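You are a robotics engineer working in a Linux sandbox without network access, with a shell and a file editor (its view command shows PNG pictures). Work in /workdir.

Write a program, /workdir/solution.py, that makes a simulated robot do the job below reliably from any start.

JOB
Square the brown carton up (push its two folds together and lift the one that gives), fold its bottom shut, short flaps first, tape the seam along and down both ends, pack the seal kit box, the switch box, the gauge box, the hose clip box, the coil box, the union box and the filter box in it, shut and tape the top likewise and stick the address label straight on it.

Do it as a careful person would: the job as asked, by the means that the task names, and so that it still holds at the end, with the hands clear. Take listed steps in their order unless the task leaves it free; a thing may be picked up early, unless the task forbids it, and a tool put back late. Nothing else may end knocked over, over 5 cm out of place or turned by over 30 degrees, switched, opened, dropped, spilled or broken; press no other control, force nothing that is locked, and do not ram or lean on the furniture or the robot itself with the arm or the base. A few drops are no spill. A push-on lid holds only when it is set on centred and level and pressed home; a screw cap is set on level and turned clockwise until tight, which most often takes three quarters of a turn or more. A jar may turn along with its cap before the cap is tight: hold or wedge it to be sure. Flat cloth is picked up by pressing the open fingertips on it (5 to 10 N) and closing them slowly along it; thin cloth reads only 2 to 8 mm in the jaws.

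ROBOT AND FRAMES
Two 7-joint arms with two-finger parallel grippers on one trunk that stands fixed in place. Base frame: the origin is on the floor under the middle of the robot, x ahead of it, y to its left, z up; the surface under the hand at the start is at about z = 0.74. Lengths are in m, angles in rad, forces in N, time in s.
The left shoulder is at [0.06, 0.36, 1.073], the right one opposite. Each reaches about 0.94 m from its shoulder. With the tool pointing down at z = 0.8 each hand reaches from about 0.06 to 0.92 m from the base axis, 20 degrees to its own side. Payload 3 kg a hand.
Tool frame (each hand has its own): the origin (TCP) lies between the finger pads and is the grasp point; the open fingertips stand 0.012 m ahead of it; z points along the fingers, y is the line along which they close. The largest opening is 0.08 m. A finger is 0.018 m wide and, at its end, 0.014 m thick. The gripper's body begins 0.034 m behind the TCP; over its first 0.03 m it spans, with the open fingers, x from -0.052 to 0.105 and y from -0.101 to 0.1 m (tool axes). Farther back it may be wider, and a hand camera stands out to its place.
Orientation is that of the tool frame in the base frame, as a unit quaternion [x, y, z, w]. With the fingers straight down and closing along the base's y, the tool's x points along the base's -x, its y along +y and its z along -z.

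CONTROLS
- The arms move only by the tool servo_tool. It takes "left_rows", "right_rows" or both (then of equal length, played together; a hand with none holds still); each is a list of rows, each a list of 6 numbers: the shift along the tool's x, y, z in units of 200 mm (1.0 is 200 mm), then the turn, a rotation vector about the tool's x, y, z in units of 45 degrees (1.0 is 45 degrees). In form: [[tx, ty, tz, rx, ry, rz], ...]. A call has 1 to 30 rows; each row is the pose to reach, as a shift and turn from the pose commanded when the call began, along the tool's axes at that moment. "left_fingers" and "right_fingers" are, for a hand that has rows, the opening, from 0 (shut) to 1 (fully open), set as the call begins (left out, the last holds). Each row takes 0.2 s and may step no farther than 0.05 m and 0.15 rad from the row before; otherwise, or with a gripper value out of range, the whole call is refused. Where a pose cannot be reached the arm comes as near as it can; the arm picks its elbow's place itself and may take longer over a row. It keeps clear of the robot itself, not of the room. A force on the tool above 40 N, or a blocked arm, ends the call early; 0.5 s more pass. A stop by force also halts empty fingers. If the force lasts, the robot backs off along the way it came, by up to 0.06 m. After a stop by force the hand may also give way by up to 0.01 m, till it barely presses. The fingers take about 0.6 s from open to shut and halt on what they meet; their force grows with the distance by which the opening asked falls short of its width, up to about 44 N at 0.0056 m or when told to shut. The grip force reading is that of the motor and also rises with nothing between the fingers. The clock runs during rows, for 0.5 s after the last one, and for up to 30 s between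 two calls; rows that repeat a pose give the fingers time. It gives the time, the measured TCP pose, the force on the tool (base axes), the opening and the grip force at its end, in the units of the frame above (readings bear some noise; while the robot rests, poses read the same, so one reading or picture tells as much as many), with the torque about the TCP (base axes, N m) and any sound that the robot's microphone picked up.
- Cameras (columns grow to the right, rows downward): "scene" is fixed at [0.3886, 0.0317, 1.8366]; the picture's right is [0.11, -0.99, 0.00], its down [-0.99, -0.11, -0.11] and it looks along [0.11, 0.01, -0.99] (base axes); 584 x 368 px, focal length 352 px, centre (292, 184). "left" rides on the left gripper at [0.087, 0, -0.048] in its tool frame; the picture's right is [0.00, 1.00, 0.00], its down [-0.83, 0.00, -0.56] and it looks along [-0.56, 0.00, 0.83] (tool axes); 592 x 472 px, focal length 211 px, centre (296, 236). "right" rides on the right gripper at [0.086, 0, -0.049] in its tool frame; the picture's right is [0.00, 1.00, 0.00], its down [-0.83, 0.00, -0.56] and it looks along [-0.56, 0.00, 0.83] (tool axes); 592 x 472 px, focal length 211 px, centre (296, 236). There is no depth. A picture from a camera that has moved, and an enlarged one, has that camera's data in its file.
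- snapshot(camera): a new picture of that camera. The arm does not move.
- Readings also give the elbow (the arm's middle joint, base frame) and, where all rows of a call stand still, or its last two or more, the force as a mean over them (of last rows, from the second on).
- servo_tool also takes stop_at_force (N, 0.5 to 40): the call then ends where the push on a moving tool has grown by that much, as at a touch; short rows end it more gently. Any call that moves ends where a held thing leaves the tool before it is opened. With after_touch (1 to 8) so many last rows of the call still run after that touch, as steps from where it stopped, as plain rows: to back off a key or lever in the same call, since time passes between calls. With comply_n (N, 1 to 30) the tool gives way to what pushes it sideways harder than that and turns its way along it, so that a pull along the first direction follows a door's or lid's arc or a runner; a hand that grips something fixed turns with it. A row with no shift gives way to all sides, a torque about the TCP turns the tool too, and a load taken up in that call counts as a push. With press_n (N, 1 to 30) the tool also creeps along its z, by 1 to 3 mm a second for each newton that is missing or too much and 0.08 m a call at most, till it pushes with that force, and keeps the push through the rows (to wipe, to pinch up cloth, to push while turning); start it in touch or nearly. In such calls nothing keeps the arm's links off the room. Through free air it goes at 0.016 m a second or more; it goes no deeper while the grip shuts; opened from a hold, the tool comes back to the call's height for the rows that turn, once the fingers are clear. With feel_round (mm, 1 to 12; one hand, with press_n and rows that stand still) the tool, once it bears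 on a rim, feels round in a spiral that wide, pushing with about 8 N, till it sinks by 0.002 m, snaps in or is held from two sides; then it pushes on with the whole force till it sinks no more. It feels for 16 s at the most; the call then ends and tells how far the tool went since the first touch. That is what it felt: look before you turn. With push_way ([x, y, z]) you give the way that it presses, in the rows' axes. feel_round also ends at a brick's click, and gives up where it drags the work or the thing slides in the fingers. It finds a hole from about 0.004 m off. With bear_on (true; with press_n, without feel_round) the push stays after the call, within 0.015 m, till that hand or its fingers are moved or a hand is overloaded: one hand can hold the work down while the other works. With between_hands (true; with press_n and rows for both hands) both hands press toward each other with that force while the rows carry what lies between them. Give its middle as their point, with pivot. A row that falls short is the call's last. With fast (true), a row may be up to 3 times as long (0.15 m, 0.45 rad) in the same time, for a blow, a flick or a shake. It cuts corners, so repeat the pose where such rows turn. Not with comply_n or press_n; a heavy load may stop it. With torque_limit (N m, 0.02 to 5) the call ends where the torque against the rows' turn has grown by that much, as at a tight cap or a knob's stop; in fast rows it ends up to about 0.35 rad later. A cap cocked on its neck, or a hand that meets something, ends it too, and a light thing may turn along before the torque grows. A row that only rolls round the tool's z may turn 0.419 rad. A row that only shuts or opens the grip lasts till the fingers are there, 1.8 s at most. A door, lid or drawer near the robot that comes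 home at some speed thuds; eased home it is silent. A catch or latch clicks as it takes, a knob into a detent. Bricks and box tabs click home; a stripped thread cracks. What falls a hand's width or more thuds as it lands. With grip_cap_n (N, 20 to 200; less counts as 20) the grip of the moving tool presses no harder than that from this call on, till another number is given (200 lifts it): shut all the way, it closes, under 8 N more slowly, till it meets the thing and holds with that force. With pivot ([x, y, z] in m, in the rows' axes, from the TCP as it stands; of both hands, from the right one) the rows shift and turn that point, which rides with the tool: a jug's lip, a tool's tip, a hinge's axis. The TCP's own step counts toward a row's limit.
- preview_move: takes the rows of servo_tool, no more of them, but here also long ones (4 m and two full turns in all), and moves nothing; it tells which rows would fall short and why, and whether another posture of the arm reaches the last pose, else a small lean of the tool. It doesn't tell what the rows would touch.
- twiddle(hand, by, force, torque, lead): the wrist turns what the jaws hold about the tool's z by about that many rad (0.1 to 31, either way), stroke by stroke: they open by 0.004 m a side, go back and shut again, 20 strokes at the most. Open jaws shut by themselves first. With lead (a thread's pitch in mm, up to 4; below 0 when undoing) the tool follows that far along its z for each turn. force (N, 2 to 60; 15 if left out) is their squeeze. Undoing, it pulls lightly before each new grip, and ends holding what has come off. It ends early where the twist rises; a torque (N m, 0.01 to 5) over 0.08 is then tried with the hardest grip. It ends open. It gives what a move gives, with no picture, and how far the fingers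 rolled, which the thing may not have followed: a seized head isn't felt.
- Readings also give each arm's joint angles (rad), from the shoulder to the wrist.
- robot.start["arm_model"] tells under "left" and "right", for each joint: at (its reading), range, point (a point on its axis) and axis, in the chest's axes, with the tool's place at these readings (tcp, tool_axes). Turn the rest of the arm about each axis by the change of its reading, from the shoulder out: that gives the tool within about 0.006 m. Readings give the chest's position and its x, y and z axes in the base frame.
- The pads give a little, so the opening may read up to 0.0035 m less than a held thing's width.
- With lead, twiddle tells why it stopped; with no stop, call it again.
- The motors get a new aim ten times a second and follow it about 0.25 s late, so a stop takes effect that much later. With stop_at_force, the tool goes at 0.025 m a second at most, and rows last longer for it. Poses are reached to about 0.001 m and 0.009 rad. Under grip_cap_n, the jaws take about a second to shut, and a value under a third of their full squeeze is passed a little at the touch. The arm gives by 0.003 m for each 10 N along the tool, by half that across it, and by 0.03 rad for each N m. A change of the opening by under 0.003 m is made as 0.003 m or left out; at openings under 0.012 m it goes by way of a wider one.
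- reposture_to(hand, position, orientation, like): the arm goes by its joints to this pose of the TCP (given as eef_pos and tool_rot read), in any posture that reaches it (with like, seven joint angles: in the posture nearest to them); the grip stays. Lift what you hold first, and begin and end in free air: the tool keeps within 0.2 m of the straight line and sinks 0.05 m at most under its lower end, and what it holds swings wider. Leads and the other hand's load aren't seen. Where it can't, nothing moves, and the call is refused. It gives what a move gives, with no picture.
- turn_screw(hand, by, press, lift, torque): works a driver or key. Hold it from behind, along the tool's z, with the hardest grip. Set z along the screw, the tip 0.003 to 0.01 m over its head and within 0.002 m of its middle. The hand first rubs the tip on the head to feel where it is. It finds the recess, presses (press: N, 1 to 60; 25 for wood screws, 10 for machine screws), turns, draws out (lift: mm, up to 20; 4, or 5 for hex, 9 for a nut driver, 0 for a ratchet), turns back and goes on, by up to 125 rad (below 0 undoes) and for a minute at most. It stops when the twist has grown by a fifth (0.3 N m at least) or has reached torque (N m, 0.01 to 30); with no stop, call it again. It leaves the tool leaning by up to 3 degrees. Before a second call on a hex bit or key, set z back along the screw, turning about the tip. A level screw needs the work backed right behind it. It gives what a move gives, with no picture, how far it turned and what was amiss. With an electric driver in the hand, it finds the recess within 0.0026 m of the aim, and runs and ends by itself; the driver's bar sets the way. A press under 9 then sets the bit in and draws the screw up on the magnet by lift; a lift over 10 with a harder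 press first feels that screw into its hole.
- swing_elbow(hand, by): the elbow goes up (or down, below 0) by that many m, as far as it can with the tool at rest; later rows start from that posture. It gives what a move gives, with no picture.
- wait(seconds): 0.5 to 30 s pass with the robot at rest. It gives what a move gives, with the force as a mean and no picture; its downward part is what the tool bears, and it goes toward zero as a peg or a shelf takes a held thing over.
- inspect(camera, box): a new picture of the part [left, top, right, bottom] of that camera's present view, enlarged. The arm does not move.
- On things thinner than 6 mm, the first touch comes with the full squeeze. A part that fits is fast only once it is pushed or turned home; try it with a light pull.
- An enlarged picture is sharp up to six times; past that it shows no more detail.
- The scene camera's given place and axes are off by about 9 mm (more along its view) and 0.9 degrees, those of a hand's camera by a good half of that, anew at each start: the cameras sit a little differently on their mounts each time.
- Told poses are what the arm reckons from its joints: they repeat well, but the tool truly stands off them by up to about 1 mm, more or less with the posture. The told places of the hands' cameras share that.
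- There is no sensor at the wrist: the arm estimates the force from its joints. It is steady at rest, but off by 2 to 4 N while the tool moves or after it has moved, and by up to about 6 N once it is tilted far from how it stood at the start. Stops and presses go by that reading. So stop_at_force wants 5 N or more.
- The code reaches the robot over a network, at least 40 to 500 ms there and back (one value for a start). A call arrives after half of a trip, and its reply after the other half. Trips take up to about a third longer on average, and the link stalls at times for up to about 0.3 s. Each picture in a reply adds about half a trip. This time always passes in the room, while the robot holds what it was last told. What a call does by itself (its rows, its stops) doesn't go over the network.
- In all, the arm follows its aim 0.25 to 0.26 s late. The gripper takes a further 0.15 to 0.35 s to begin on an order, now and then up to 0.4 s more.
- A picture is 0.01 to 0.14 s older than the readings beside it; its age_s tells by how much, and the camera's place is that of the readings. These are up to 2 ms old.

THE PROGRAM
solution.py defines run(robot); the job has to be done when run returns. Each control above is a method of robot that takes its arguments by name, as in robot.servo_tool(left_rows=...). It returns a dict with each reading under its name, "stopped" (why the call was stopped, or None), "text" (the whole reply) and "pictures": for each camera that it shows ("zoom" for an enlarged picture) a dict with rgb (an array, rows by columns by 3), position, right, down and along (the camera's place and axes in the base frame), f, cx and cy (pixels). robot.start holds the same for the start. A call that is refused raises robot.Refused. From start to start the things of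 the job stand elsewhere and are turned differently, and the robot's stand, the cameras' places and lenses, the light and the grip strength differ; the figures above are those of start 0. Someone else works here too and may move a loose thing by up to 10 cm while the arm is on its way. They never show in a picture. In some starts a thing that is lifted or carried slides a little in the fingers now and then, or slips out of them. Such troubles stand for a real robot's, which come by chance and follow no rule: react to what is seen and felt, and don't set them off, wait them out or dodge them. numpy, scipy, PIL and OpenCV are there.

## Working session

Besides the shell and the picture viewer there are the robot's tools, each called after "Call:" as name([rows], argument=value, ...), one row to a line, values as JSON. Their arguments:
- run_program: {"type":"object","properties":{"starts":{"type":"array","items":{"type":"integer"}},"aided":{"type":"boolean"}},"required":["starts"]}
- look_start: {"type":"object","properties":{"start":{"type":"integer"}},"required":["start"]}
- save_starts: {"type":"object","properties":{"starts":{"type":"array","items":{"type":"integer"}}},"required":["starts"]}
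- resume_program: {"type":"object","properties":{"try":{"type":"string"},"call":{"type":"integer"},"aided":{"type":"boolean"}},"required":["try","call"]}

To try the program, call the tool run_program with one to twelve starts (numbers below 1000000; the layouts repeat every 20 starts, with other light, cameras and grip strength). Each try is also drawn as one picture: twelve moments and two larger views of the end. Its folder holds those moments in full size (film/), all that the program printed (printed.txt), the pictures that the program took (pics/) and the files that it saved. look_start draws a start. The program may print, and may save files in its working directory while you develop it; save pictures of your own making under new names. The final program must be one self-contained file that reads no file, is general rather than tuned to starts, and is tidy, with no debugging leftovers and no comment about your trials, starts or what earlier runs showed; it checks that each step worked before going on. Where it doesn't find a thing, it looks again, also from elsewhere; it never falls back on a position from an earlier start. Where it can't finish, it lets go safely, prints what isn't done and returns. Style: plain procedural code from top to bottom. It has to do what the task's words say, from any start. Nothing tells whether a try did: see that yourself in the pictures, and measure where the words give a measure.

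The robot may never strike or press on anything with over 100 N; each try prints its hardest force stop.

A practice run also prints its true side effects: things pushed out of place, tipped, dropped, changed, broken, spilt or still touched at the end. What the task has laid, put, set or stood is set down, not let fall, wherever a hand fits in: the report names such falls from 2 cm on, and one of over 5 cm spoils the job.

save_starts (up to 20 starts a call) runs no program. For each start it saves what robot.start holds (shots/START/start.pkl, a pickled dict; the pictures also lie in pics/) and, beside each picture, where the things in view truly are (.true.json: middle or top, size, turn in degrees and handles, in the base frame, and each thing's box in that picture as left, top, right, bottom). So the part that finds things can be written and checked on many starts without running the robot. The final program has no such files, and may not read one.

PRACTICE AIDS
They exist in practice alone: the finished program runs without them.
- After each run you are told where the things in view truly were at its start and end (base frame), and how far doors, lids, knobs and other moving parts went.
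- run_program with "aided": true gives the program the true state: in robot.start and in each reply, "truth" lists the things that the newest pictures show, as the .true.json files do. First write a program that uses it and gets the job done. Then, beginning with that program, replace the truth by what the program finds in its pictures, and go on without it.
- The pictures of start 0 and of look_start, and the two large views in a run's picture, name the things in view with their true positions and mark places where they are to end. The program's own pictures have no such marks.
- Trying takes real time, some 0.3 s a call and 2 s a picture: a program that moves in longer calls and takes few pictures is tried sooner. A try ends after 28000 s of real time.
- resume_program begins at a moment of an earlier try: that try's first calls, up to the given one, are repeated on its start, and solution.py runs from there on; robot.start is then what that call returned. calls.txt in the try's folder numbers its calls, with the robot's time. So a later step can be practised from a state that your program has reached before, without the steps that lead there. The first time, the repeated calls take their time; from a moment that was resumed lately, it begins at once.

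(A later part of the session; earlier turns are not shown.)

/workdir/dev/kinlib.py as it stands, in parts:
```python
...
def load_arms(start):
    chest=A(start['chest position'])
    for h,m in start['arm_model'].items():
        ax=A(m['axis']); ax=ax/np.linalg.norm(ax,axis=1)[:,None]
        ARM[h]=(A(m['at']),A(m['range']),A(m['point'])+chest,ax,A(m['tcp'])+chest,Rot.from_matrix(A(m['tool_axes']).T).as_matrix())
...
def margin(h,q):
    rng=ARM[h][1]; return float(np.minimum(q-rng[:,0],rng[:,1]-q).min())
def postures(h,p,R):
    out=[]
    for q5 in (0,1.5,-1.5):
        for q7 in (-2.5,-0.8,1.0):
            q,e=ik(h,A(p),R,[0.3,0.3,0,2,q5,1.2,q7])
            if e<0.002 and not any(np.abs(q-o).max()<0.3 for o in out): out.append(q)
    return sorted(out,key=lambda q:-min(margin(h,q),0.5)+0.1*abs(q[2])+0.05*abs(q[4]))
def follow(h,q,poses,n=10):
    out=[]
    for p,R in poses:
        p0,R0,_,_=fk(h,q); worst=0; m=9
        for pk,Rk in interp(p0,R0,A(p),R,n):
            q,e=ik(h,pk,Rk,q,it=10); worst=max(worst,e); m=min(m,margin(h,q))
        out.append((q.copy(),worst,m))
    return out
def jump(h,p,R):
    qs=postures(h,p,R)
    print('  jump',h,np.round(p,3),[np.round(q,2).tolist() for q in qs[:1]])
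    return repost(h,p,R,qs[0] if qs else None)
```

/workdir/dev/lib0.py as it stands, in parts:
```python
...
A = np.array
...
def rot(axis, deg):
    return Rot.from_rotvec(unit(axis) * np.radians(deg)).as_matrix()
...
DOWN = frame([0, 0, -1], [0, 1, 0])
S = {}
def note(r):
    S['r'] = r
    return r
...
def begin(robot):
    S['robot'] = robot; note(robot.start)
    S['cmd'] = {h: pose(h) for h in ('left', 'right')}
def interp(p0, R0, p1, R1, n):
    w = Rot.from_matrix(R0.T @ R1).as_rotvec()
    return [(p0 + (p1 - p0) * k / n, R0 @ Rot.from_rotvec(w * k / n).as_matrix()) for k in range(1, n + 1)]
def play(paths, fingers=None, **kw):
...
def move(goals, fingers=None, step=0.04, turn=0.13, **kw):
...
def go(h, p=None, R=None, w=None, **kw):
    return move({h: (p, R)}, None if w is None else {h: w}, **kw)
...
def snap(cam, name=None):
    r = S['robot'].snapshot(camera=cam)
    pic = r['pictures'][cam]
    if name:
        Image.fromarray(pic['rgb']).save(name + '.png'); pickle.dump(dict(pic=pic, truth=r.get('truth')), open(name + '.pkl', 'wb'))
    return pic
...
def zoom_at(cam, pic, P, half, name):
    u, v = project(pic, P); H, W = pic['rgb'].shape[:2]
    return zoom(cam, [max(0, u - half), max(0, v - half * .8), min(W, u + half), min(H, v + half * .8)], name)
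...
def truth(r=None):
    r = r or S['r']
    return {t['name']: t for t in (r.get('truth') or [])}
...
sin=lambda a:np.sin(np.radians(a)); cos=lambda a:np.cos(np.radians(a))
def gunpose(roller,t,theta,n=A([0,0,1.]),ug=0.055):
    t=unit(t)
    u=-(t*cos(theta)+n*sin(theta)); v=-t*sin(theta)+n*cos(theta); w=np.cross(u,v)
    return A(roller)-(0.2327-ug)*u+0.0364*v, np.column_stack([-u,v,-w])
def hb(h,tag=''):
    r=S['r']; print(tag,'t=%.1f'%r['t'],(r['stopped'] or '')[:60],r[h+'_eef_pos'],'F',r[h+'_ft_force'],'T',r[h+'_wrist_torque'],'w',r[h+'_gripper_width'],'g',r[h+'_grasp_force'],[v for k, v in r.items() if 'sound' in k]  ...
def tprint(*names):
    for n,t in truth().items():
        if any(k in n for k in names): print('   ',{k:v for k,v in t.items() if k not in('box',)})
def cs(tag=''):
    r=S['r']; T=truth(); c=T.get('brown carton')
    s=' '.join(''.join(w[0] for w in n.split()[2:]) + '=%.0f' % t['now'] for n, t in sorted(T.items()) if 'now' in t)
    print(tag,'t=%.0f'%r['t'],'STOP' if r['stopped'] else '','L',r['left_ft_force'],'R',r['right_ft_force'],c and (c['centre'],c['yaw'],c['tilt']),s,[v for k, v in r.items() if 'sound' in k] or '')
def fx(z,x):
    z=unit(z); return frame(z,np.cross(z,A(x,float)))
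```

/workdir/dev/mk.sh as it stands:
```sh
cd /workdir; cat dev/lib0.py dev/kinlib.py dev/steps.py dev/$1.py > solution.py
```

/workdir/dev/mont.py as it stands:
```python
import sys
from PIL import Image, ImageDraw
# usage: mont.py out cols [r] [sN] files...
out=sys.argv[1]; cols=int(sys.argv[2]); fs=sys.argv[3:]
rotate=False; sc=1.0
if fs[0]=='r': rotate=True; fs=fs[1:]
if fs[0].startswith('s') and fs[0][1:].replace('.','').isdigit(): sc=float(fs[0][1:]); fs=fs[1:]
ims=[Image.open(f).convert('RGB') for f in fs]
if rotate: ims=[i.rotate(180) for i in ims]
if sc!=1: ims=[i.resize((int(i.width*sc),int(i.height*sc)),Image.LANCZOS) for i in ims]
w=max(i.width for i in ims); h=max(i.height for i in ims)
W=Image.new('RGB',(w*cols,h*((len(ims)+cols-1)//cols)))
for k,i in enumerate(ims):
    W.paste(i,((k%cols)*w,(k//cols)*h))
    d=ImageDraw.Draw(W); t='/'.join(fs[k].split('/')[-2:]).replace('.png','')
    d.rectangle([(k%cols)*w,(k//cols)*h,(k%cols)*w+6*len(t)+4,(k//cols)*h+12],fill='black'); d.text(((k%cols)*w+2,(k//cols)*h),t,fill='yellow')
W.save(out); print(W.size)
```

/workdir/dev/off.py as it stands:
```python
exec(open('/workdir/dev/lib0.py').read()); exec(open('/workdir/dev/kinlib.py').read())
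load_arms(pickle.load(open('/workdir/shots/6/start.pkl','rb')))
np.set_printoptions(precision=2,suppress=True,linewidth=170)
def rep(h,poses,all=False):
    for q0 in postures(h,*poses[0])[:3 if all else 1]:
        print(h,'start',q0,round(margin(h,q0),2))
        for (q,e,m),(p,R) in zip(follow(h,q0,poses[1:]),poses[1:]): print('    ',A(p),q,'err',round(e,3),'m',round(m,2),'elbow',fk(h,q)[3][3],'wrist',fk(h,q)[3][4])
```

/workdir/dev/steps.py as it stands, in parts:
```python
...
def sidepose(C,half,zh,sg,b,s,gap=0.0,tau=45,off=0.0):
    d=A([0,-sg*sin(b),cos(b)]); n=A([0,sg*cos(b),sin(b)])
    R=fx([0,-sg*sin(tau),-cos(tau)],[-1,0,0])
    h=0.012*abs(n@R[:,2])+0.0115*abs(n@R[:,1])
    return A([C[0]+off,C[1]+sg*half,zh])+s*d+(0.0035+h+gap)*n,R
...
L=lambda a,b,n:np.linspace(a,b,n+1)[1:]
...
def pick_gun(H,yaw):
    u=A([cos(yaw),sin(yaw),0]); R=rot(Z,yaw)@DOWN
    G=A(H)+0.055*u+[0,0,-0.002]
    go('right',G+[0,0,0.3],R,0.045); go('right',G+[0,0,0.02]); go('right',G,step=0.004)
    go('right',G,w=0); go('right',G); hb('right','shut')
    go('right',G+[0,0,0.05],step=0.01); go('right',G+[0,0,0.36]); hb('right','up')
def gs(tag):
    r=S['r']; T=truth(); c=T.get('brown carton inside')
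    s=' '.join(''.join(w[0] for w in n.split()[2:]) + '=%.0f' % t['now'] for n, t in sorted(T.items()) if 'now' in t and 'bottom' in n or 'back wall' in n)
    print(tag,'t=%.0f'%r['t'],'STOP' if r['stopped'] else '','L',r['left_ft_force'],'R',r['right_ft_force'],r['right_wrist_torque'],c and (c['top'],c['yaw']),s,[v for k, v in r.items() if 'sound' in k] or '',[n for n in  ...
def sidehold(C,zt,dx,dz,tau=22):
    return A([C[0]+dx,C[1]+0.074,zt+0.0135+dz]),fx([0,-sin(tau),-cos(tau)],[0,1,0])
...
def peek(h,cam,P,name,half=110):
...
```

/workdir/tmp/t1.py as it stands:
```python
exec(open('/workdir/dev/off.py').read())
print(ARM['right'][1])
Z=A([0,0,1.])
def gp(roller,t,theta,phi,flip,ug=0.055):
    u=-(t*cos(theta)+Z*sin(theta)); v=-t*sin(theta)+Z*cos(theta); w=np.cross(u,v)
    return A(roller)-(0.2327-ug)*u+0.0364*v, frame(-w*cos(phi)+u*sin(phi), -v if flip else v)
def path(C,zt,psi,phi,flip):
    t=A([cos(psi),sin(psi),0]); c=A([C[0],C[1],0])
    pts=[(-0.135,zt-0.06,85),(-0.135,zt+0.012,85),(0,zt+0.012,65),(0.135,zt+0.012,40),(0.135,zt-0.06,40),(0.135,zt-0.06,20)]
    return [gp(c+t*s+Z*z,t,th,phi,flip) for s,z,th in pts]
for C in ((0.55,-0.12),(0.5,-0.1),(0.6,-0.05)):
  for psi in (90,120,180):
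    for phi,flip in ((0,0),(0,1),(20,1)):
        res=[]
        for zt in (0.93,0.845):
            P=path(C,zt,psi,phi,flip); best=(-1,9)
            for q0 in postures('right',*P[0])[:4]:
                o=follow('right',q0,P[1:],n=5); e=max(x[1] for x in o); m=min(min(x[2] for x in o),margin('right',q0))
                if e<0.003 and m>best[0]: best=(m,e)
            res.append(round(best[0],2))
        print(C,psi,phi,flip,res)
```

```bash
cd /workdir; python dev/mont.py tmp/m.png 2 runs/039_start15/[ab]?.png; cut -c1-110 runs/039_start15/printed.txt
```

```text
(1184, 472)
  jump left [ 0.639 -0.052  1.004] [[0.56, 0.46, 0.0, 1.67, 0.44, 0.85, -1.27]]
hold t=364  L [-2.2, 2.9, 9.5] R [1.6, -0.1, 24.1] [0.24, 0.25, -0.04] ([0.595, -0.125, 0.921], 0.0) bbf=90 bw
top3 t=367  L [-2.4, 2.0, 9.8] R [1.4, -0.4, 11.0] [0.3, -0.64, 0.01] ([0.595, -0.126, 0.921], 0.0) bbf=90 bw=
top4 t=372  L [-3.1, 2.2, 10.5] R [1.4, -1.2, -1.4] [0.39, -0.15, 0.05] ([0.595, -0.126, 0.921], 0.0) bbf=90 b
beyond t=375  L [-2.7, 1.6, 9.8] R [-0.2, -1.7, -6.4] [0.4, 0.39, -0.02] ([0.596, -0.126, 0.921], 0.0) bbf=90 
below t=376  L [-2.6, 1.8, 10.3] R [-1.0, -0.2, -4.4] [0.13, 0.41, -0.07] ([0.596, -0.126, 0.921], 0.0) bbf=90
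in -0.006 t=378  L [-2.7, 2.0, 10.4] R [-1.9, 0.2, -5.6] [0.16, 0.39, -0.2] ([0.596, -0.126, 0.921], 0.0) bbf=
in -0.004 t=378  L [-2.3, 1.6, 10.3] R [-4.1, 0.5, -4.9] [0.17, 0.8, -0.27] ([0.596, -0.126, 0.921], 1.0) bbf=
dn1 t=380  L [-2.3, 1.8, 10.3] R [-2.0, -0.4, -3.0] [0.12, 0.58, 0.1] ([0.596, -0.126, 0.921], 1.0) bbf=90 bw=
dn2 t=382  L [-2.1, 1.6, 10.1] R [-3.2, -1.0, -3.9] [0.18, 0.63, 0.02] ([0.596, -0.126, 0.921], 1.0) bbf=90 bw
42 t=383  L [-1.9, 1.7, 9.9] R [-4.3, -1.5, -6.9] [0.21, 0.6, -0.42] ([0.596, -0.126, 0.921], 1.0) bbf=90 bw=9
48 t=384  L [0.1, 0.8, 8.8] R [-4.2, -1.3, -6.8] [0.33, 0.61, -0.36] ([0.596, -0.126, 0.921], 1.0) bbf=90 bw=9
54 t=386  L [1.5, 1.8, 9.1] R [-8.2, -1.2, -2.7] [0.19, 0.68, -0.58] ([0.598, -0.126, 0.921], 1.0) bbf=90 bw=9
60 t=387  L [5.5, 2.2, 8.0] R [-13.9, -0.4, 1.2] [0.12, 0.96, -0.55] ([0.601, -0.125, 0.921], 2.0) bbf=90 bw=9
off t=391  L [3.5, 1.7, 8.4] R [0.9, -0.3, -5.6] [0.39, 0.35, 0.04] ([0.601, -0.125, 0.921], 2.0) bbf=90 bw=92
free t=393  L [0.3, 1.4, -2.3] R [1.0, -0.2, -5.4] [0.35, 0.33, 0.02] ([0.6, -0.125, 0.921], 2.0) bbf=90 bw=92
```

View /workdir/tmp/m.png

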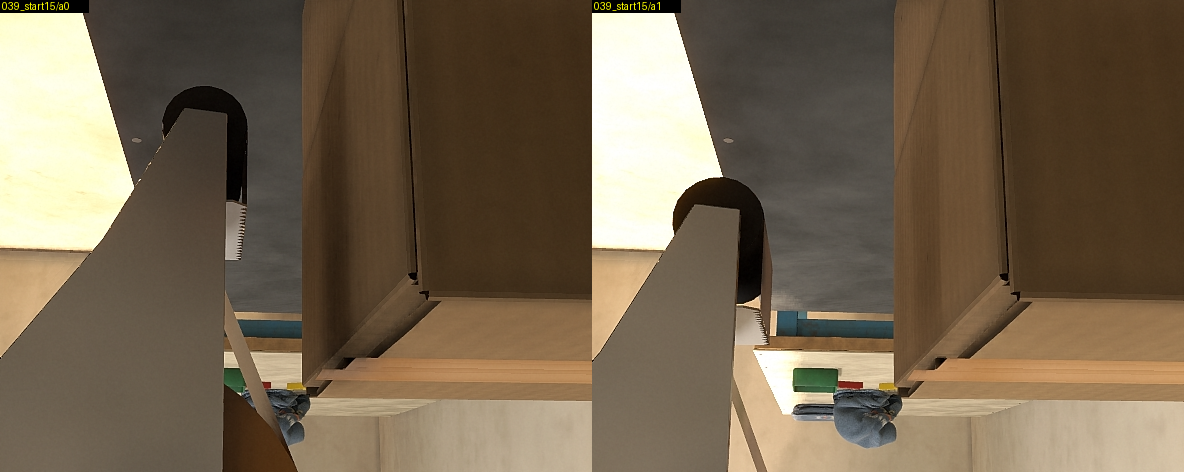

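```bash
cd /workdir; tail -1 runs/039_start15/calls.txt; cat >> dev/steps.py <<'E'
def put_gun(H,yaw):
    u=A([cos(yaw),sin(yaw),0]); R=rot(Z,yaw)@DOWN
    G=A(H)+0.055*u+[0,0,-0.002]
    go('right',G+[0,0,0.36],R); go('right',G+[0,0,0.04]); hb('right','low')
    go('right',G-[0,0,0.003],step=0.004,stop_at_force=8); hb('right','down')
    go('right',w=0.045); go('right',G+[0,0,0.3]); tprint('gun')
E
cat > dev/p13.py <<'E'
def run(robot):
    begin(robot); load_arms(robot.start)
    C=A([0.603,-0.1255]); zt=0.930; t=[-1,0,0]; r=0.0115
    G=lambda x,z,th:gunpose([C[0]+x,C[1],z],t,th)
    go('left',[0.5,0.2,1.1])
    go('right',*G(-0.17,zt+0.05,70)); go('right',S['cmd']['right'][0]+[0.1,-0.25,0.0])
    put_gun([0.487,-0.578,0.769],5)
    peek('left',A([C[0]-0.28,C[1]+0.05,zt+0.08]),A([C[0]-0.12,C[1],zt-0.04]),'a0',90)
    snap('scene','a1')
E
sh dev/mk.sh p13
```

```text
165 401.1 s inspect
```

Call:
resume_program(try="039_start15", call=165, aided=true)

```text
start 15: the program ran to its end; ended at 424 s after 12 calls; force stops 0; side effects: none; picture: runs/040_start15/film.png
truly, at the start (base frame, m): brown carton middle [0.56, -0.115, 0.742], turned -90.0 degrees; seal kit box middle [0.443, 0.269, 0.752], turned -68.0 degrees; brown carton inside top [0.515, -0.115, 0.828], turned -90.0 degrees; switch box middle [0.666, 0.285, 0.754], turned -169.0 degrees; gauge box middle [0.53, 0.206, 0.758], turned 104.0 degrees; hose clip box middle [0.724, 0.108, 0.755], turned -52.0 degrees; coil box middle [0.743, 0.205, 0.76], turned 144.0 degrees; union box middle [0.534, 0.112, 0.753], turned -128.0 degrees; filter box middle [0.737, 0.017, 0.759], turned 18.0 degrees; address label middle [0.79, -0.4, 0.815], turned -90.0 degrees; brown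 carton back wall middle [0.56, -0.285, 0.752], turned to 178.0 degrees (shut 90.0, open 0.0); brown carton back bottom flap middle [0.466, -0.285, 0.752], turned to 0.0 degrees (shut 90.0, open 0.0); brown carton back top flap middle [0.654, -0.285, 0.752], turned to 0.0 degrees (shut 90.0, open 0.0); brown carton front bottom flap middle [0.466, -0.115, 0.742], turned to 0.0 degrees (shut 90.0, open 0.0); brown carton left wall middle [0.56, -0.08, 0.749], turned to 2.0 degrees (shut 90.0, open 0.0); brown carton left bottom flap middle [0.47, -0.08, 0.749], turned to 0.0 degrees (shut 90.0, open 0.0)
truly, at the end (base frame, m): brown carton middle [0.603, -0.212, 0.876], turned 2.0 degrees; brown carton inside top [0.6, -0.125, 0.921], turned 2.0 degrees; switch box middle [0.666, 0.285, 0.754], turned -169.0 degrees; gauge box middle [0.53, 0.206, 0.758], turned 104.0 degrees; hose clip box middle [0.724, 0.108, 0.755], turned -52.0 degrees; coil box middle [0.743, 0.205, 0.76], turned 144.0 degrees; union box middle [0.534, 0.112, 0.753], turned -128.0 degrees; filter box middle [0.737, 0.017, 0.759], turned 18.0 degrees; address label middle [0.79, -0.4, 0.815], turned -90.0 degrees; brown carton left bottom flap middle [0.525, -0.13, 0.923], turned to 90.0 degrees (shut 90.0, open 0.0); brown carton left wall middle [0.482, -0.13, 0.876], turned to 87.8 degrees (shut 90.0, open 0.0); brown carton back bottom flap middle [0.605, -0.082, 0.927], turned to 90.2 degrees (shut 90.0, open 0.0); brown carton front bottom flap middle [0.602, -0.169, 0.927], turned to 90.2 degrees (shut 90.0, open 0.0); brown carton left top flap middle [0.482, -0.13, 0.787], turned to -0.0 degrees (shut 90.0, open 0.0); brown carton back wall middle [0.603, -0.038, 0.876], turned to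 92.2 degrees (shut 90.0, open 0.0); brown carton back top flap middle [0.603, -0.039, 0.783], turned to 1.5 degrees (shut 90.0, open 0.0)
truly, parts that move: brown carton back wall turns from 90 (shut) to 0 (open) degrees: 178 at the start, 92.2 to 178 on the way, 92.2 at the end; brown carton back bottom flap turns from 90 (shut) to 0 (open) degrees: 0 at the start, 0 to 90.3 on the way, 90.2 at the end; brown carton back top flap turns from 90 (shut) to 0 (open) degrees: 0 at the start, 0 to 1.5 on the way, 1.5 at the end; brown carton front bottom flap turns from 90 (shut) to 0 (open) degrees: 0 at the start, 0 to 90.3 on the way, 90.2 at the end; brown carton left wall turns from 90 (shut) to 0 (open) degrees: 2 at the start, 2 to 87.8 on the way, 87.8 at the end; brown carton left bottom flap turns from 90 (shut) to 0 (open) degrees: 0 at the start, 0 to 90.1 on the way, 90 at the end; brown carton right bottom flap turns from 90 (shut) to 0 (open) degrees: 90 at the start, 90 to 90.2 on the way, 90 at the end; brown carton right wall turns from 90 (shut) to 0 (open) degrees: 87.7 at the start, 87.7 to 87.8 on the way, 87.8 at the end
low t=412.8  [0.5411, -0.5723, 0.806] F [1.1, 1.2, -5.1] T [-0.32, 0.51, 0.09] w 0.022 g 38.8 
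  off right stopped in row 11 (right hand): the force on the tool changed by as much as [0.0002 0.0013 0.0032] 0.004
down t=415.9 stopped in row 11 (right hand): the force on the tool change [0.542, -0.5719, 0.7672] F [-1.3, 0.7, -2.8] T [-0.09, 0.18, 0.0] w 0.022 g 38.4 
    {'name': 'blue tape gun', 'centre': [0.581, -0.552, 0.769], 'size': [0.307, 0.125, 0.058], 'yaw': 5.0, 'tilt': 0, 'foot_top_z': [0.74, 0.798], 'handles': [[0.489, -0.577, 0.769]]}
```

```bash
cd /workdir; python dev/mont.py tmp/m.png 2 runs/040_start15/[ab]?.png; cut -c1-210 runs/040_start15/printed.txt
```

```text
(1184, 472)
low t=412.8  [0.5411, -0.5723, 0.806] F [1.1, 1.2, -5.1] T [-0.32, 0.51, 0.09] w 0.022 g 38.8 
  off right stopped in row 11 (right hand): the force on the tool changed by as much as [0.0002 0.0013 0.0032] 0.004
down t=415.9 stopped in row 11 (right hand): the force on the tool change [0.542, -0.5719, 0.7672] F [-1.3, 0.7, -2.8] T [-0.09, 0.18, 0.0] w 0.022 g 38.4 
    {'name': 'blue tape gun', 'centre': [0.581, -0.552, 0.769], 'size': [0.307, 0.125, 0.058], 'yaw': 5.0, 'tilt': 0, 'foot_top_z': [0.74, 0.798], 'handles': [[0.489, -0.577, 0.769]]}
```

View /workdir/tmp/m.png

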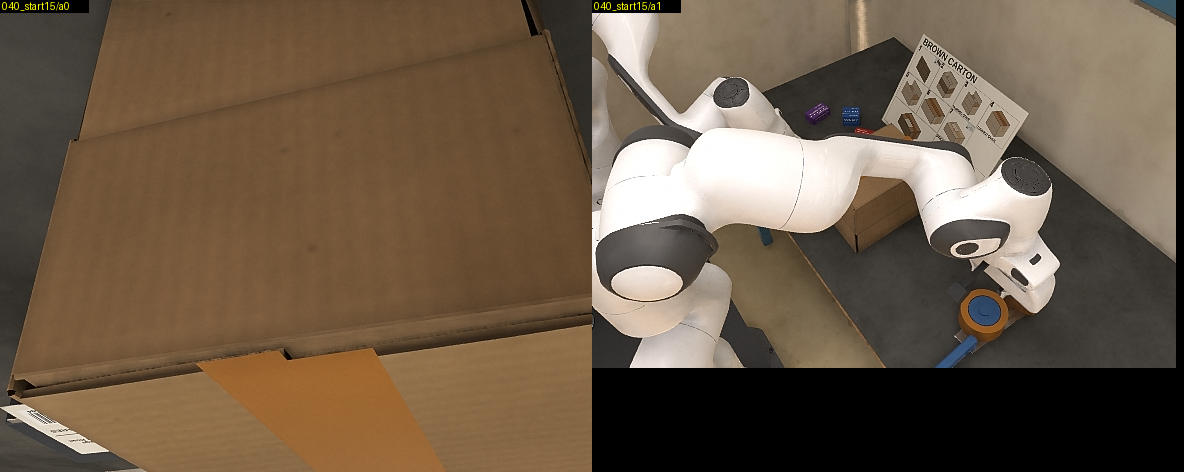

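```bash
cd /workdir; sed -n '141,160p' runs/039_start15/calls.txt; cat > dev/p13.py <<'E'
def run(robot):
    begin(robot); load_arms(robot.start)
    C=A([0.599,-0.1255]); zt=0.930; t=[-1,0,0]; r=0.0115; W=-0.1235-r
    G=lambda x,z,th:gunpose([C[0]+x,C[1],z],t,th)
    go('left',*sidehold(C,zt,0.04,0.06),step=0.01); gs('free')
    go('left',[0.5,C[1]+0.2,1.1]); peek('left',A([C[0]-0.2,C[1]+0.17,zt+0.02]),A([C[0]-0.13,C[1],zt-0.02]),'a0',70)
    def shot(n):
        pic=snap('left'); zoom_at('left',pic,A([C[0]-0.13,C[1],zt-0.02]),70,n); gs(n)
    go('right',*G(W-0.012,zt-0.014,36),step=0.005); shot('a1')
    go('right',*G(W-0.008,zt-0.03,36),step=0.005); shot('a2')
    go('right',*G(W-0.008,zt-0.045,36),step=0.005); shot('a3')
    go('right',*G(W-0.006,zt-0.06,36),step=0.005); shot('a4')
    go('right',*G(W-0.004,zt-0.06,36),step=0.005); shot('a5')
E
sh dev/mk.sh p13
```

```text
141 357.5 s servo_tool
142 359.5 s reposture_to
143 361.3 s servo_tool
144 363.5 s servo_tool
145 367.2 s servo_tool
146 372.0 s servo_tool
147 374.6 s servo_tool
148 376.4 s servo_tool
149 377.6 s servo_tool
150 378.3 s servo_tool
151 379.9 s servo_tool
152 381.5 s servo_tool
153 382.9 s servo_tool
154 384.2 s servo_tool
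155 385.6 s servo_tool
156 387.0 s servo_tool
157 391.2 s servo_tool
158 393.1 s servo_tool
159 395.7 s servo_tool
160 398.3 s reposture_to
```

Call:
resume_program(try="039_start15", call=147, aided=true)

```text
start 15: the program ran to its end; ended at 389 s after 20 calls; force stops 0; side effects: pk gun is still touched; picture: runs/041_start15/film.png
truly, at the start (base frame, m): brown carton middle [0.56, -0.115, 0.742], turned -90.0 degrees; seal kit box middle [0.443, 0.269, 0.752], turned -68.0 degrees; brown carton inside top [0.515, -0.115, 0.828], turned -90.0 degrees; switch box middle [0.666, 0.285, 0.754], turned -169.0 degrees; gauge box middle [0.53, 0.206, 0.758], turned 104.0 degrees; hose clip box middle [0.724, 0.108, 0.755], turned -52.0 degrees; coil box middle [0.743, 0.205, 0.76], turned 144.0 degrees; union box middle [0.534, 0.112, 0.753], turned -128.0 degrees; filter box middle [0.737, 0.017, 0.759], turned 18.0 degrees; address label middle [0.79, -0.4, 0.815], turned -90.0 degrees; brown carton back wall middle [0.56, -0.285, 0.752], turned to 178.0 degrees (shut 90.0, open 0.0); brown carton back bottom flap middle [0.466, -0.285, 0.752], turned to 0.0 degrees (shut 90.0, open 0.0); brown carton back top flap middle [0.654, -0.285, 0.752], turned to 0.0 degrees (shut 90.0, open 0.0); brown carton front bottom flap middle [0.466, -0.115, 0.742], turned to 0.0 degrees (shut 90.0, open 0.0); brown carton left wall middle [0.56, -0.08, 0.749], turned to 2.0 degrees (shut 90.0, open 0.0); brown carton left bottom flap middle [0.47, -0.08, 0.749], turned to 0.0 degrees (shut 90.0, open 0.0)
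truly, at the end (base frame, m): brown carton middle [0.599, -0.213, 0.876], turned 1.0 degrees; seal kit box middle [0.443, 0.269, 0.752], turned -68.0 degrees; brown carton inside top [0.598, -0.126, 0.921], turned 1.0 degrees; switch box middle [0.666, 0.285, 0.754], turned -169.0 degrees; gauge box middle [0.53, 0.206, 0.758], turned 104.0 degrees; hose clip box middle [0.724, 0.108, 0.755], turned -52.0 degrees; coil box middle [0.743, 0.205, 0.76], turned 144.0 degrees; union box middle [0.534, 0.112, 0.753], turned -128.0 degrees; filter box middle [0.737, 0.017, 0.759], turned 18.0 degrees; address label middle [0.79, -0.4, 0.815], turned -90.0 degrees; blue tape gun middle [0.38, -0.128, 0.995], turned 0.0 degrees; brown carton left bottom flap middle [0.522, -0.128, 0.923], turned to 90.1 degrees (shut 90.0, open 0.0); brown carton left wall middle [0.479, -0.127, 0.876], turned to 87.7 degrees (shut 90.0, open 0.0); brown carton back bottom flap middle [0.604, -0.082, 0.927], turned to 90.3 degrees (shut 90.0, open 0.0); brown carton back wall middle [0.603, -0.039, 0.876], turned to 92.3 degrees (shut 90.0, open 0.0); brown carton left top flap middle [0.479, -0.127, 0.787], turned to -0.0 degrees (shut 90.0, open 0.0)
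truly, parts that move: brown carton back wall turns from 90 (shut) to 0 (open) degrees: 178 at the start, 92.3 to 178 on the way, 92.3 at the end; brown carton back bottom flap turns from 90 (shut) to 0 (open) degrees: 0 at the start, 0 to 90.3 on the way, 90.3 at the end; brown carton back top flap turns from 90 (shut) to 0 (open) degrees: 0 at the start, 0 to 0.8 on the way, 0.8 at the end; brown carton front bottom flap turns from 90 (shut) to 0 (open) degrees: 0 at the start, 0 to 90.3 on the way, 90.3 at the end; brown carton left wall turns from 90 (shut) to 0 (open) degrees: 2 at the start, 2 to 87.7 on the way, 87.7 at the end; brown carton left bottom flap turns from 90 (shut) to 0 (open) degrees: 0 at the start, 0 to 90.1 on the way, 90.1 at the end; brown carton right bottom flap turns from 90 (shut) to 0 (open) degrees: 90 at the start, 90 to 90.2 on the way, 90.2 at the end; brown carton right wall turns from 90 (shut) to 0 (open) degrees: 87.7 at the start, 87.7 to 87.7 on the way, 87.7 at the end
free t=376  L [0.9, 2.0, -3.3] R [-0.2, -2.1, -6.1] [0.39, 0.39, -0.03] ([0.595, -0.126, 0.921], 0.0) bbf=90 bw=92 fbf=90 lbf=90 rbf=90  
a1 t=383  L [-1.6, 1.1, -2.0] R [-0.7, -1.1, -4.2] [0.11, 0.4, 0.08] None bbf=90 bw=92 fbf=90 lbf=90  
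a2 t=384  L [-1.5, 1.1, -1.9] R [-1.7, -1.6, -5.0] [0.13, 0.42, -0.14] None bbf=90 bw=92 fbf=90 lbf=90  
a3 t=386  L [-1.6, 1.1, -1.8] R [-1.2, -1.4, -4.5] [0.2, 0.37, -0.07] None bbf=90 bw=92 fbf=90 lbf=90  
a4 t=388  L [-1.7, 1.1, -2.0] R [-1.9, -0.9, -4.8] [0.22, 0.5, -0.04] None bbf=90 bw=92 fbf=90 lbf=90  
a5 t=389  L [-1.5, 1.2, -2.0] R [-2.3, -0.6, -5.3] [0.21, 0.64, -0.16] None bbf=90 bw=92 fbf=90 lbf=90
```

```bash
cd /workdir; python dev/mont.py tmp/m.png 3 r s0.8 runs/041_start15/[ab]?.png; cut -c1-110 runs/041_start15/printed.txt
```

```text
(1419, 754)
free t=376  L [0.9, 2.0, -3.3] R [-0.2, -2.1, -6.1] [0.39, 0.39, -0.03] ([0.595, -0.126, 0.921], 0.0) bbf=90 b
a1 t=383  L [-1.6, 1.1, -2.0] R [-0.7, -1.1, -4.2] [0.11, 0.4, 0.08] None bbf=90 bw=92 fbf=90 lbf=90  
a2 t=384  L [-1.5, 1.1, -1.9] R [-1.7, -1.6, -5.0] [0.13, 0.42, -0.14] None bbf=90 bw=92 fbf=90 lbf=90  
a3 t=386  L [-1.6, 1.1, -1.8] R [-1.2, -1.4, -4.5] [0.2, 0.37, -0.07] None bbf=90 bw=92 fbf=90 lbf=90  
a4 t=388  L [-1.7, 1.1, -2.0] R [-1.9, -0.9, -4.8] [0.22, 0.5, -0.04] None bbf=90 bw=92 fbf=90 lbf=90  
a5 t=389  L [-1.5, 1.2, -2.0] R [-2.3, -0.6, -5.3] [0.21, 0.64, -0.16] None bbf=90 bw=92 fbf=90 lbf=90  
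```

View /workdir/tmp/m.png

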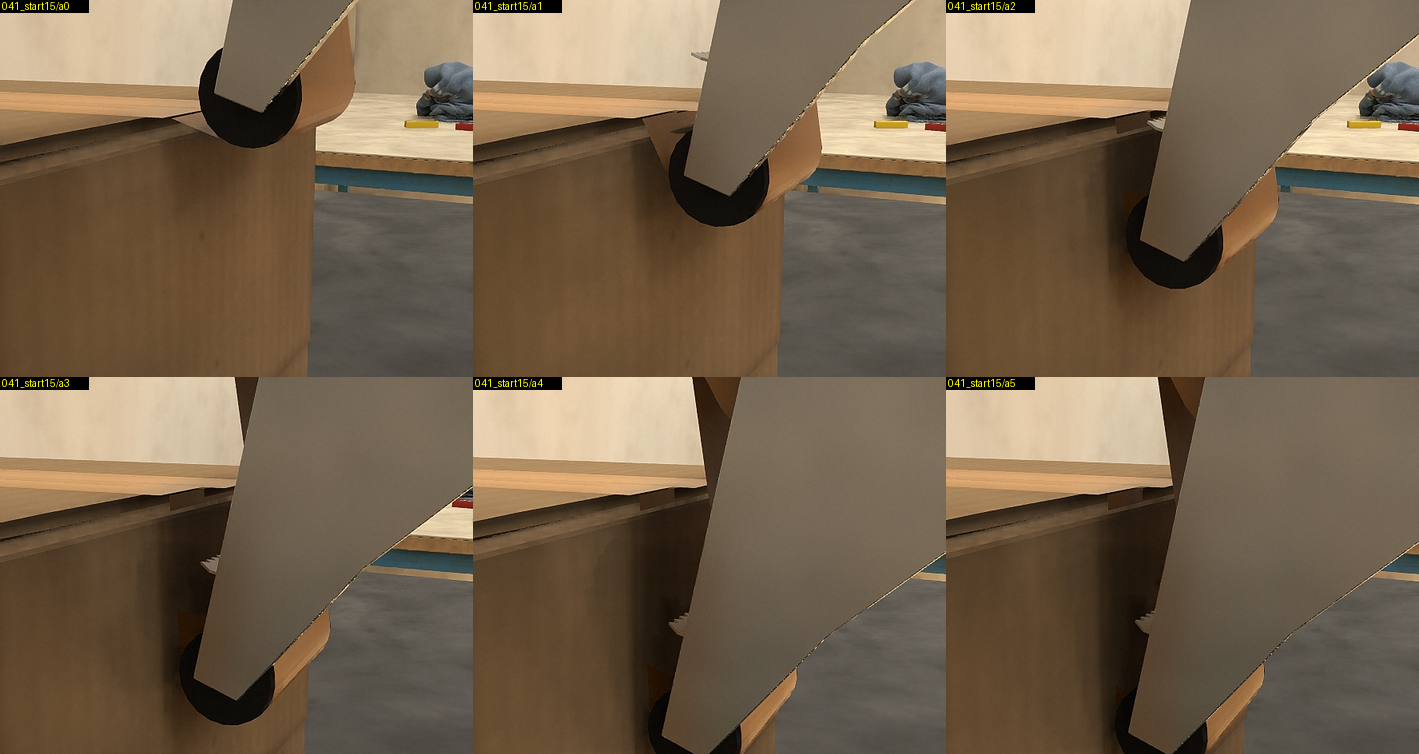

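```bash
cd /workdir
cat > tmp/t3.py <<'E'
exec(open('/workdir/tmp/t1.py').read().split('for C in')[0])
def path(C,zt,psi,phi,flip):
    t=A([cos(psi),sin(psi),0]); c=A([C[0],C[1],0])
    pts=[(-0.135,zt-0.055,100),(-0.135,zt+0.012,100),(0,zt+0.012,70),(0.135,zt+0.012,35),(0.14,zt-0.01,15),(0.135,zt-0.07,15),(0.14,zt-0.07,50)]
    return [gp(c+t*s+Z*z,t,th,phi,flip) for s,z,th in pts]
def score(C,psi,phi,flip,zt):
    P=path(C,zt,psi,phi,flip); best=-1
    for q0 in postures('right',*P[0])[:2]:
        o=follow('right',q0,P[1:],n=3); e=max(x[1] for x in o); m=min(min(x[2] for x in o),margin('right',q0))
        if e<0.003 and m>best: best=m
    return best
import sys
for psi,phi,flip in ((180,0,0),(195,0,0),(210,0,0),(180,-12,0),(90,0,0),(75,0,0),(105,0,0)):
    print('psi',psi,phi,flip)
    for x in (0.48,0.52,0.56,0.60,0.64):
        print('  x',x,[ '%5.2f'%min(score((x,y),psi,phi,flip,zt) for zt in (0.93,0.845)) for y in (-0.25,-0.18,-0.11,-0.04,0.03)],flush=True)
E
time python tmp/t3.py; python - <<'E'
import sys; sys.path.insert(0,'/workdir/dev')
exec(open('/workdir/dev/layouts.py').read().split('\nfor ')[0]) if 0 else None
E
sed -n 1,30p dev/layouts.py
```

```text
[[-2.86  2.86]
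 [-1.73  1.73]
 [-2.86  2.86]
 [ 0.1   3.04]
 [-2.86  2.86]
 [-0.58  3.12]
 [-3.65  2.08]]
psi 180 0 0
  x 0.48 ['-1.00', '-1.00', '-1.00', '-1.00', '-1.00']
  x 0.52 ['-1.00', '-1.00', '-1.00', '-1.00', ' 0.05']
  x 0.56 ['-1.00', '-1.00', '-1.00', '-1.00', ' 0.12']
  x 0.6 [' 0.04', '-1.00', '-1.00', ' 0.07', ' 0.20']
  x 0.64 [' 0.15', ' 0.10', ' 0.10', ' 0.17', '-1.00']
psi 195 0 0
  x 0.48 [' 0.08', '-1.00', '-1.00', '-1.00', '-1.00']
  x 0.52 [' 0.16', ' 0.03', '-1.00', '-1.00', ' 0.01']
  x 0.56 [' 0.25', ' 0.13', ' 0.06', ' 0.05', ' 0.11']
  x 0.6 [' 0.35', ' 0.24', ' 0.18', '-1.00', '-1.00']
  x 0.64 ['-1.00', '-1.00', '-1.00', '-1.00', '-1.00']
psi 210 0 0
  x 0.48 [' 0.39', ' 0.25', ' 0.14', ' 0.07', ' 0.07']
  x 0.52 [' 0.49', ' 0.35', ' 0.25', ' 0.20', '-1.00']
  x 0.56 [' 0.44', ' 0.41', '-1.00', '-1.00', '-1.00']
  x 0.6 ['-1.00', '-1.00', '-1.00', '-1.00', '-1.00']
  x 0.64 ['-1.00', '-1.00', '-1.00', '-1.00', '-1.00']
psi 180 -12 0
  x 0.48 ['-1.00', '-1.00', '-1.00', '-1.00', ' 0.03']
  x 0.52 ['-1.00', '-1.00', '-1.00', '-1.00', ' 0.11']
  x 0.56 [' 0.07', ' 0.00', ' 0.00', ' 0.07', ' 0.19']
  x 0.6 [' 0.18', ' 0.12', ' 0.12', ' 0.18', ' 0.28']
  x 0.64 [' 0.29', ' 0.24', ' 0.24', ' 0.29', '-1.00']
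psi 90 0 0
  x 0.48 ['-1.00', '-1.00', '-1.00', ' 0.07', ' 0.17']
  x 0.52 ['-1.00', '-1.00', '-1.00', ' 0.14', ' 0.28']
  x 0.56 ['-1.00', '-1.00', '-1.00', ' 0.09', ' 0.29']
  x 0.6 ['-1.00', '-1.00', '-1.00', ' 0.06', ' 0.24']
  x 0.64 ['-1.00', '-1.00', '-1.00', ' 0.04', '-1.00']
psi 75 0 0
  x 0.48 ['-1.00', '-1.00', '-1.00', ' 0.01', '-1.00']
  x 0.52 ['-1.00', '-1.00', ' 0.02', ' 0.11', '-1.00']
  x 0.56 ['-1.00', ' 0.10', ' 0.14', ' 0.21', '-1.00']
  x 0.6 ['-1.00', ' 0.10', ' 0.26', '-1.00', '-1.00']
  x 0.64 ['-1.00', ' 0.09', ' 0.30', '-1.00', '-1.00']
psi 105 0 0
  x 0.48 ['-1.00', '-1.00', '-1.00', '-1.00', '-1.00']
  x 0.52 ['-1.00', '-1.00', '-1.00', '-1.00', '-1.00']
  x 0.56 ['-1.00', '-1.00', '-1.00', '-1.00', '-1.00']
  x 0.6 ['-1.00', '-1.00', '-1.00', '-1.00', '-1.00']
  x 0.64 ['-1.00', '-1.00', '-1.00', '-1.00', '-1.00']
import json,glob,numpy as np,cv2
def things(k):
    T={}
    for f in glob.glob('shots/%d/pics/*.true.json'%k):
        for t in json.load(open(f))['things']: T[t['name']]=t
    return T
if __name__=='__main__':
  tiles=[]
  for k in range(20):
    T=things(k); im=np.full((300,440,3),255,np.uint8)
    P=lambda x,y:(int((0.6-y)*330),int((1.05-x)*330))
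    def rect(c,s,yaw,col,fill=False):
        a=np.radians(yaw);u=np.array([np.cos(a),np.sin(a)]);v=np.array([-u[1],u[0]])
        pts=np.array([P(*(np.array(c[:2])+i*u*s[0]/2+j*v*s[1]/2)) for i,j in[(1,1),(1,-1),(-1,-1),(-1,1)]])
        cv2.fillPoly(im,[pts],col) if fill else cv2.polylines(im,[pts],True,col,1)
    for x in np.arange(0.2,1.05,0.1): cv2.line(im,P(x,0.6),P(x,-0.75),(225,225,225) if abs(x-.5)>.01 else (150,150,150))
    for y in np.arange(-0.7,0.61,0.1): cv2.line(im,P(0.1,y),P(1.05,y),(225,225,225) if abs(y)>.01 else (150,150,150))
    c=T.get('brown carton')
    if c:
        a=np.radians(c['yaw']);u=np.array([np.cos(a),np.sin(a)])
        rect(np.array(c['centre'][:2])+0.085*u,[0.41,0.27],c['yaw'],(60,120,180))
    for n,t in T.items():
        if n.endswith('box'): rect(t['centre'],t['size'],t['yaw'],(0,140,0),True)
        if n in('address label','label feeder'): rect(t['centre'],t['size'],t['yaw'],(0,0,0))
        if 'gun' in n: rect(t['centre'],t['size'],t['yaw'],(200,0,0))
    cv2.putText(im,str(k),(5,20),0,0.7,(0,0,255),2); tiles.append(im)
    print(k,c and (c['centre'][:2],c['yaw']),[(n[:5],T[n]['centre'][:2],T[n]['yaw']) for n in ('address label','blue tape gun') if n in T],sum(n.endswith('box') for n in T),[n for n in T if not n.endswith('box') and 'carton' not in n and n not in('address label','blue tape gun','label feeder')])
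  cv2.imwrite('/tmp/m.png',np.vstack([np.hstack(tiles[i:i+4]) for i in range(0,20,4)]))
real	0m51.766s
user	0m51.805s
sys	0m0.044s
```

```bash
cd /workdir
cat > dev/loc.py <<'E'
K={}
def setc(C,yaw): K['C']=A([C[0],C[1],0.]); K['yaw']=yaw
def W(p,R):
    Q=rot(Z,K['yaw']); return K['C']+Q@A(p,float),Q@R
def measure():
    snap('scene'); T=truth(); t=T['brown carton inside']
    w={n[13:]:A(v['centre']) for n,v in T.items() if n.endswith('wall')}; w['front wall']=A(T['brown carton']['centre']) if 'brown carton' in T else None
    y=t['yaw']; y=K['yaw']+(y-K['yaw']+90)%180-90
    rack=[v['now'] for n,v in T.items() if n.endswith('back wall')]+[180-v['now'] for n,v in T.items() if n.endswith('left wall') or n.endswith('right wall')]
    c=A(t['top']); a=t['yaw']
    if rack:
        d=0.0853*sin(rack[0]-90)
        print('   rack',rack[0])
    setc(c,y); print('   carton',K['C'],K['yaw'],t['top'][2],{k:v is not None and np.round(rot(Z,-y)@(v-K['C']),4).tolist() for k,v in w.items()})
def turn_to(h,sg,ztip,D,yaw):
    """pinch the long flap on side sg"""
    R=fx([0,0,-1],[-1,0,0])
    P=lambda dz=0:W([0,sg*0.087,ztip-0.012+dz],R)
    jump(h,*P(0.08)); go(h,w=0.04); go(h,*P(),step=0.02); go(h,w=0); go(h)
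    C0,y0=K['C'],K['yaw']; path=[]
    n=int(abs(yaw-y0)/5)+int(np.linalg.norm(A(D)-C0[:2])/0.015)+1
    for k in L(0,1,n):
        setc(C0[:2]*(1-k)+A(D)*k,y0*(1-k)+yaw*k); path.append(P())
    play({h:path}); go(h,w=0.04); go(h,*P(0.08)); cs('turned')
def lflap(zh,sg,b,s,gap=0.0,dz=0.0,tau=45,off=0.0):
    return W(*sidepose([0,0],0.0853,zh+dz,sg,b,s,gap,tau,off))
BOTH=(('left',1),('right',-1))
def fold_longs(zh):
    s=lambda b:np.interp(b,[45,90],[0.062,0.05])
    F=lambda bs,gap=0.0:play({h:[lflap(zh,sg,b,s(b),gap) for b in bs] for h,sg in BOTH})
    move({h:lflap(zh,sg,0,0.062,0.06,0.1) for h,sg in BOTH},{'left':0,'right':0})
    F([0],0.03); F([0],0.008)
    for a,b in[(-4,20),(20,45),(45,70),(70,92)]:
        r=F(L(a,b,6)); cs(b)
        if r['stopped']: return
    note(S['robot'].wait(seconds=10)); cs('held')
    F(L(92,30,8)); cs('back')
    move({h:lflap(zh,sg,0,0.062,0.06,0.1) for h,sg in BOTH}); cs('free')
def tape(zt,look=False):
    r=0.0115; E=0.1235+r
    G=lambda x,z,th:W(*gunpose([x,0,z],[-1,0,0],th))
    hold=lambda dz:W([-0.07,0,zt+0.012+dz],DOWN)
    jump('left',*hold(0.1)); go('left',w=0.08); go('left',*hold(0.04)); go('left',*hold(-0.008),step=0.005); gs('hold')
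    go('right',*G(E+0.03,zt+0.05,100)); go('right',*G(E+0.015,zt-0.055,105),step=0.02); gs('pre')
    go('right',*G(E-0.008,zt-0.055,105),step=0.004); gs('press')
    go('right',*G(E-0.008,zt-0.008,105),step=0.006); gs('up')
    go('right',*G(E-0.004,zt+r+0.006,100),step=0.004); gs('up3')
    go('right',*G(0.114,zt+r+0.004,90),step=0.004); gs('over')
    go('right',*G(0.114,zt+r,85),step=0.002); gs('down')
    go('right',*G(0.03,zt+r,80),step=0.008); gs('top')
    go('left',*hold(0.04),step=0.01)
    sh=lambda dz:W(*sidehold([0,0],zt,0.02,dz))
    go('left',*W([-0.07,0.13,zt+0.08],DOWN)); jump('left',*W(*sidehold([0,0.06],zt,0.02,0.06))); go('left',*sh(0.02),w=0.06); go('left',*sh(-0.009),step=0.003); gs('side')
    go('right',*G(-0.04,zt+r,70),step=0.008); gs('top3')
    go('right',*G(-0.116,zt+r-0.001,45),step=0.008,turn=0.05); gs('top4')
    go('right',*G(-E-0.014,zt+r+0.002,30),step=0.005); gs('beyond')
    go('right',*G(-E-0.014,zt-0.014,12),step=0.005); gs('below')
    x=-E+0.001
    go('right',*G(x,zt-0.014,12),step=0.003); gs('in')
    go('right',*G(x,zt-0.04,12),step=0.005); gs('dn1')
    go('right',*G(x,zt-0.075,12),step=0.005); gs('dn2')
    for th in (24,36,44,52):
        go('right',*G(x-0.003*(th-12)/40,zt-0.075,th),turn=0.05); gs(th)
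    go('right',*G(-E-0.03,zt-0.075,50),step=0.005); gs('off')
    go('right',*G(-E-0.04,zt+0.05,70),step=0.02); gs('off')
    go('left',*sh(0.06),step=0.01); gs('free')
E
cat > dev/mk.sh <<'E'
cd /workdir; cat dev/lib0.py dev/kinlib.py dev/steps.py dev/loc.py dev/$1.py > solution.py
E
cat > dev/p13.py <<'E'
def run(robot):
    begin(robot); load_arms(robot.start)
    setc((0.557,-0.12),0)
    turn_to('left',1,1.005,(0.53,-0.14),30); measure()
    fold_longs(0.9265); measure()
    pick_gun([0.487,-0.578,0.769],5)
    tape(0.930)
    go('left',S['cmd']['left'][0]+[0,0.15,0.1])
    go('right',S['cmd']['right'][0]+[0.15,-0.15,0.0])
    put_gun([0.487,-0.578,0.769],5)
    peek('right',W([-0.26,-0.05,1.05],DOWN)[0],W([-0.12,0,0.89],DOWN)[0],'a0',90)
    peek('left',W([0.22,0.1,1.03],DOWN)[0],W([0.12,0,0.89],DOWN)[0],'a1',90)
E
sh dev/mk.sh p13
```

```text
(no output)
```

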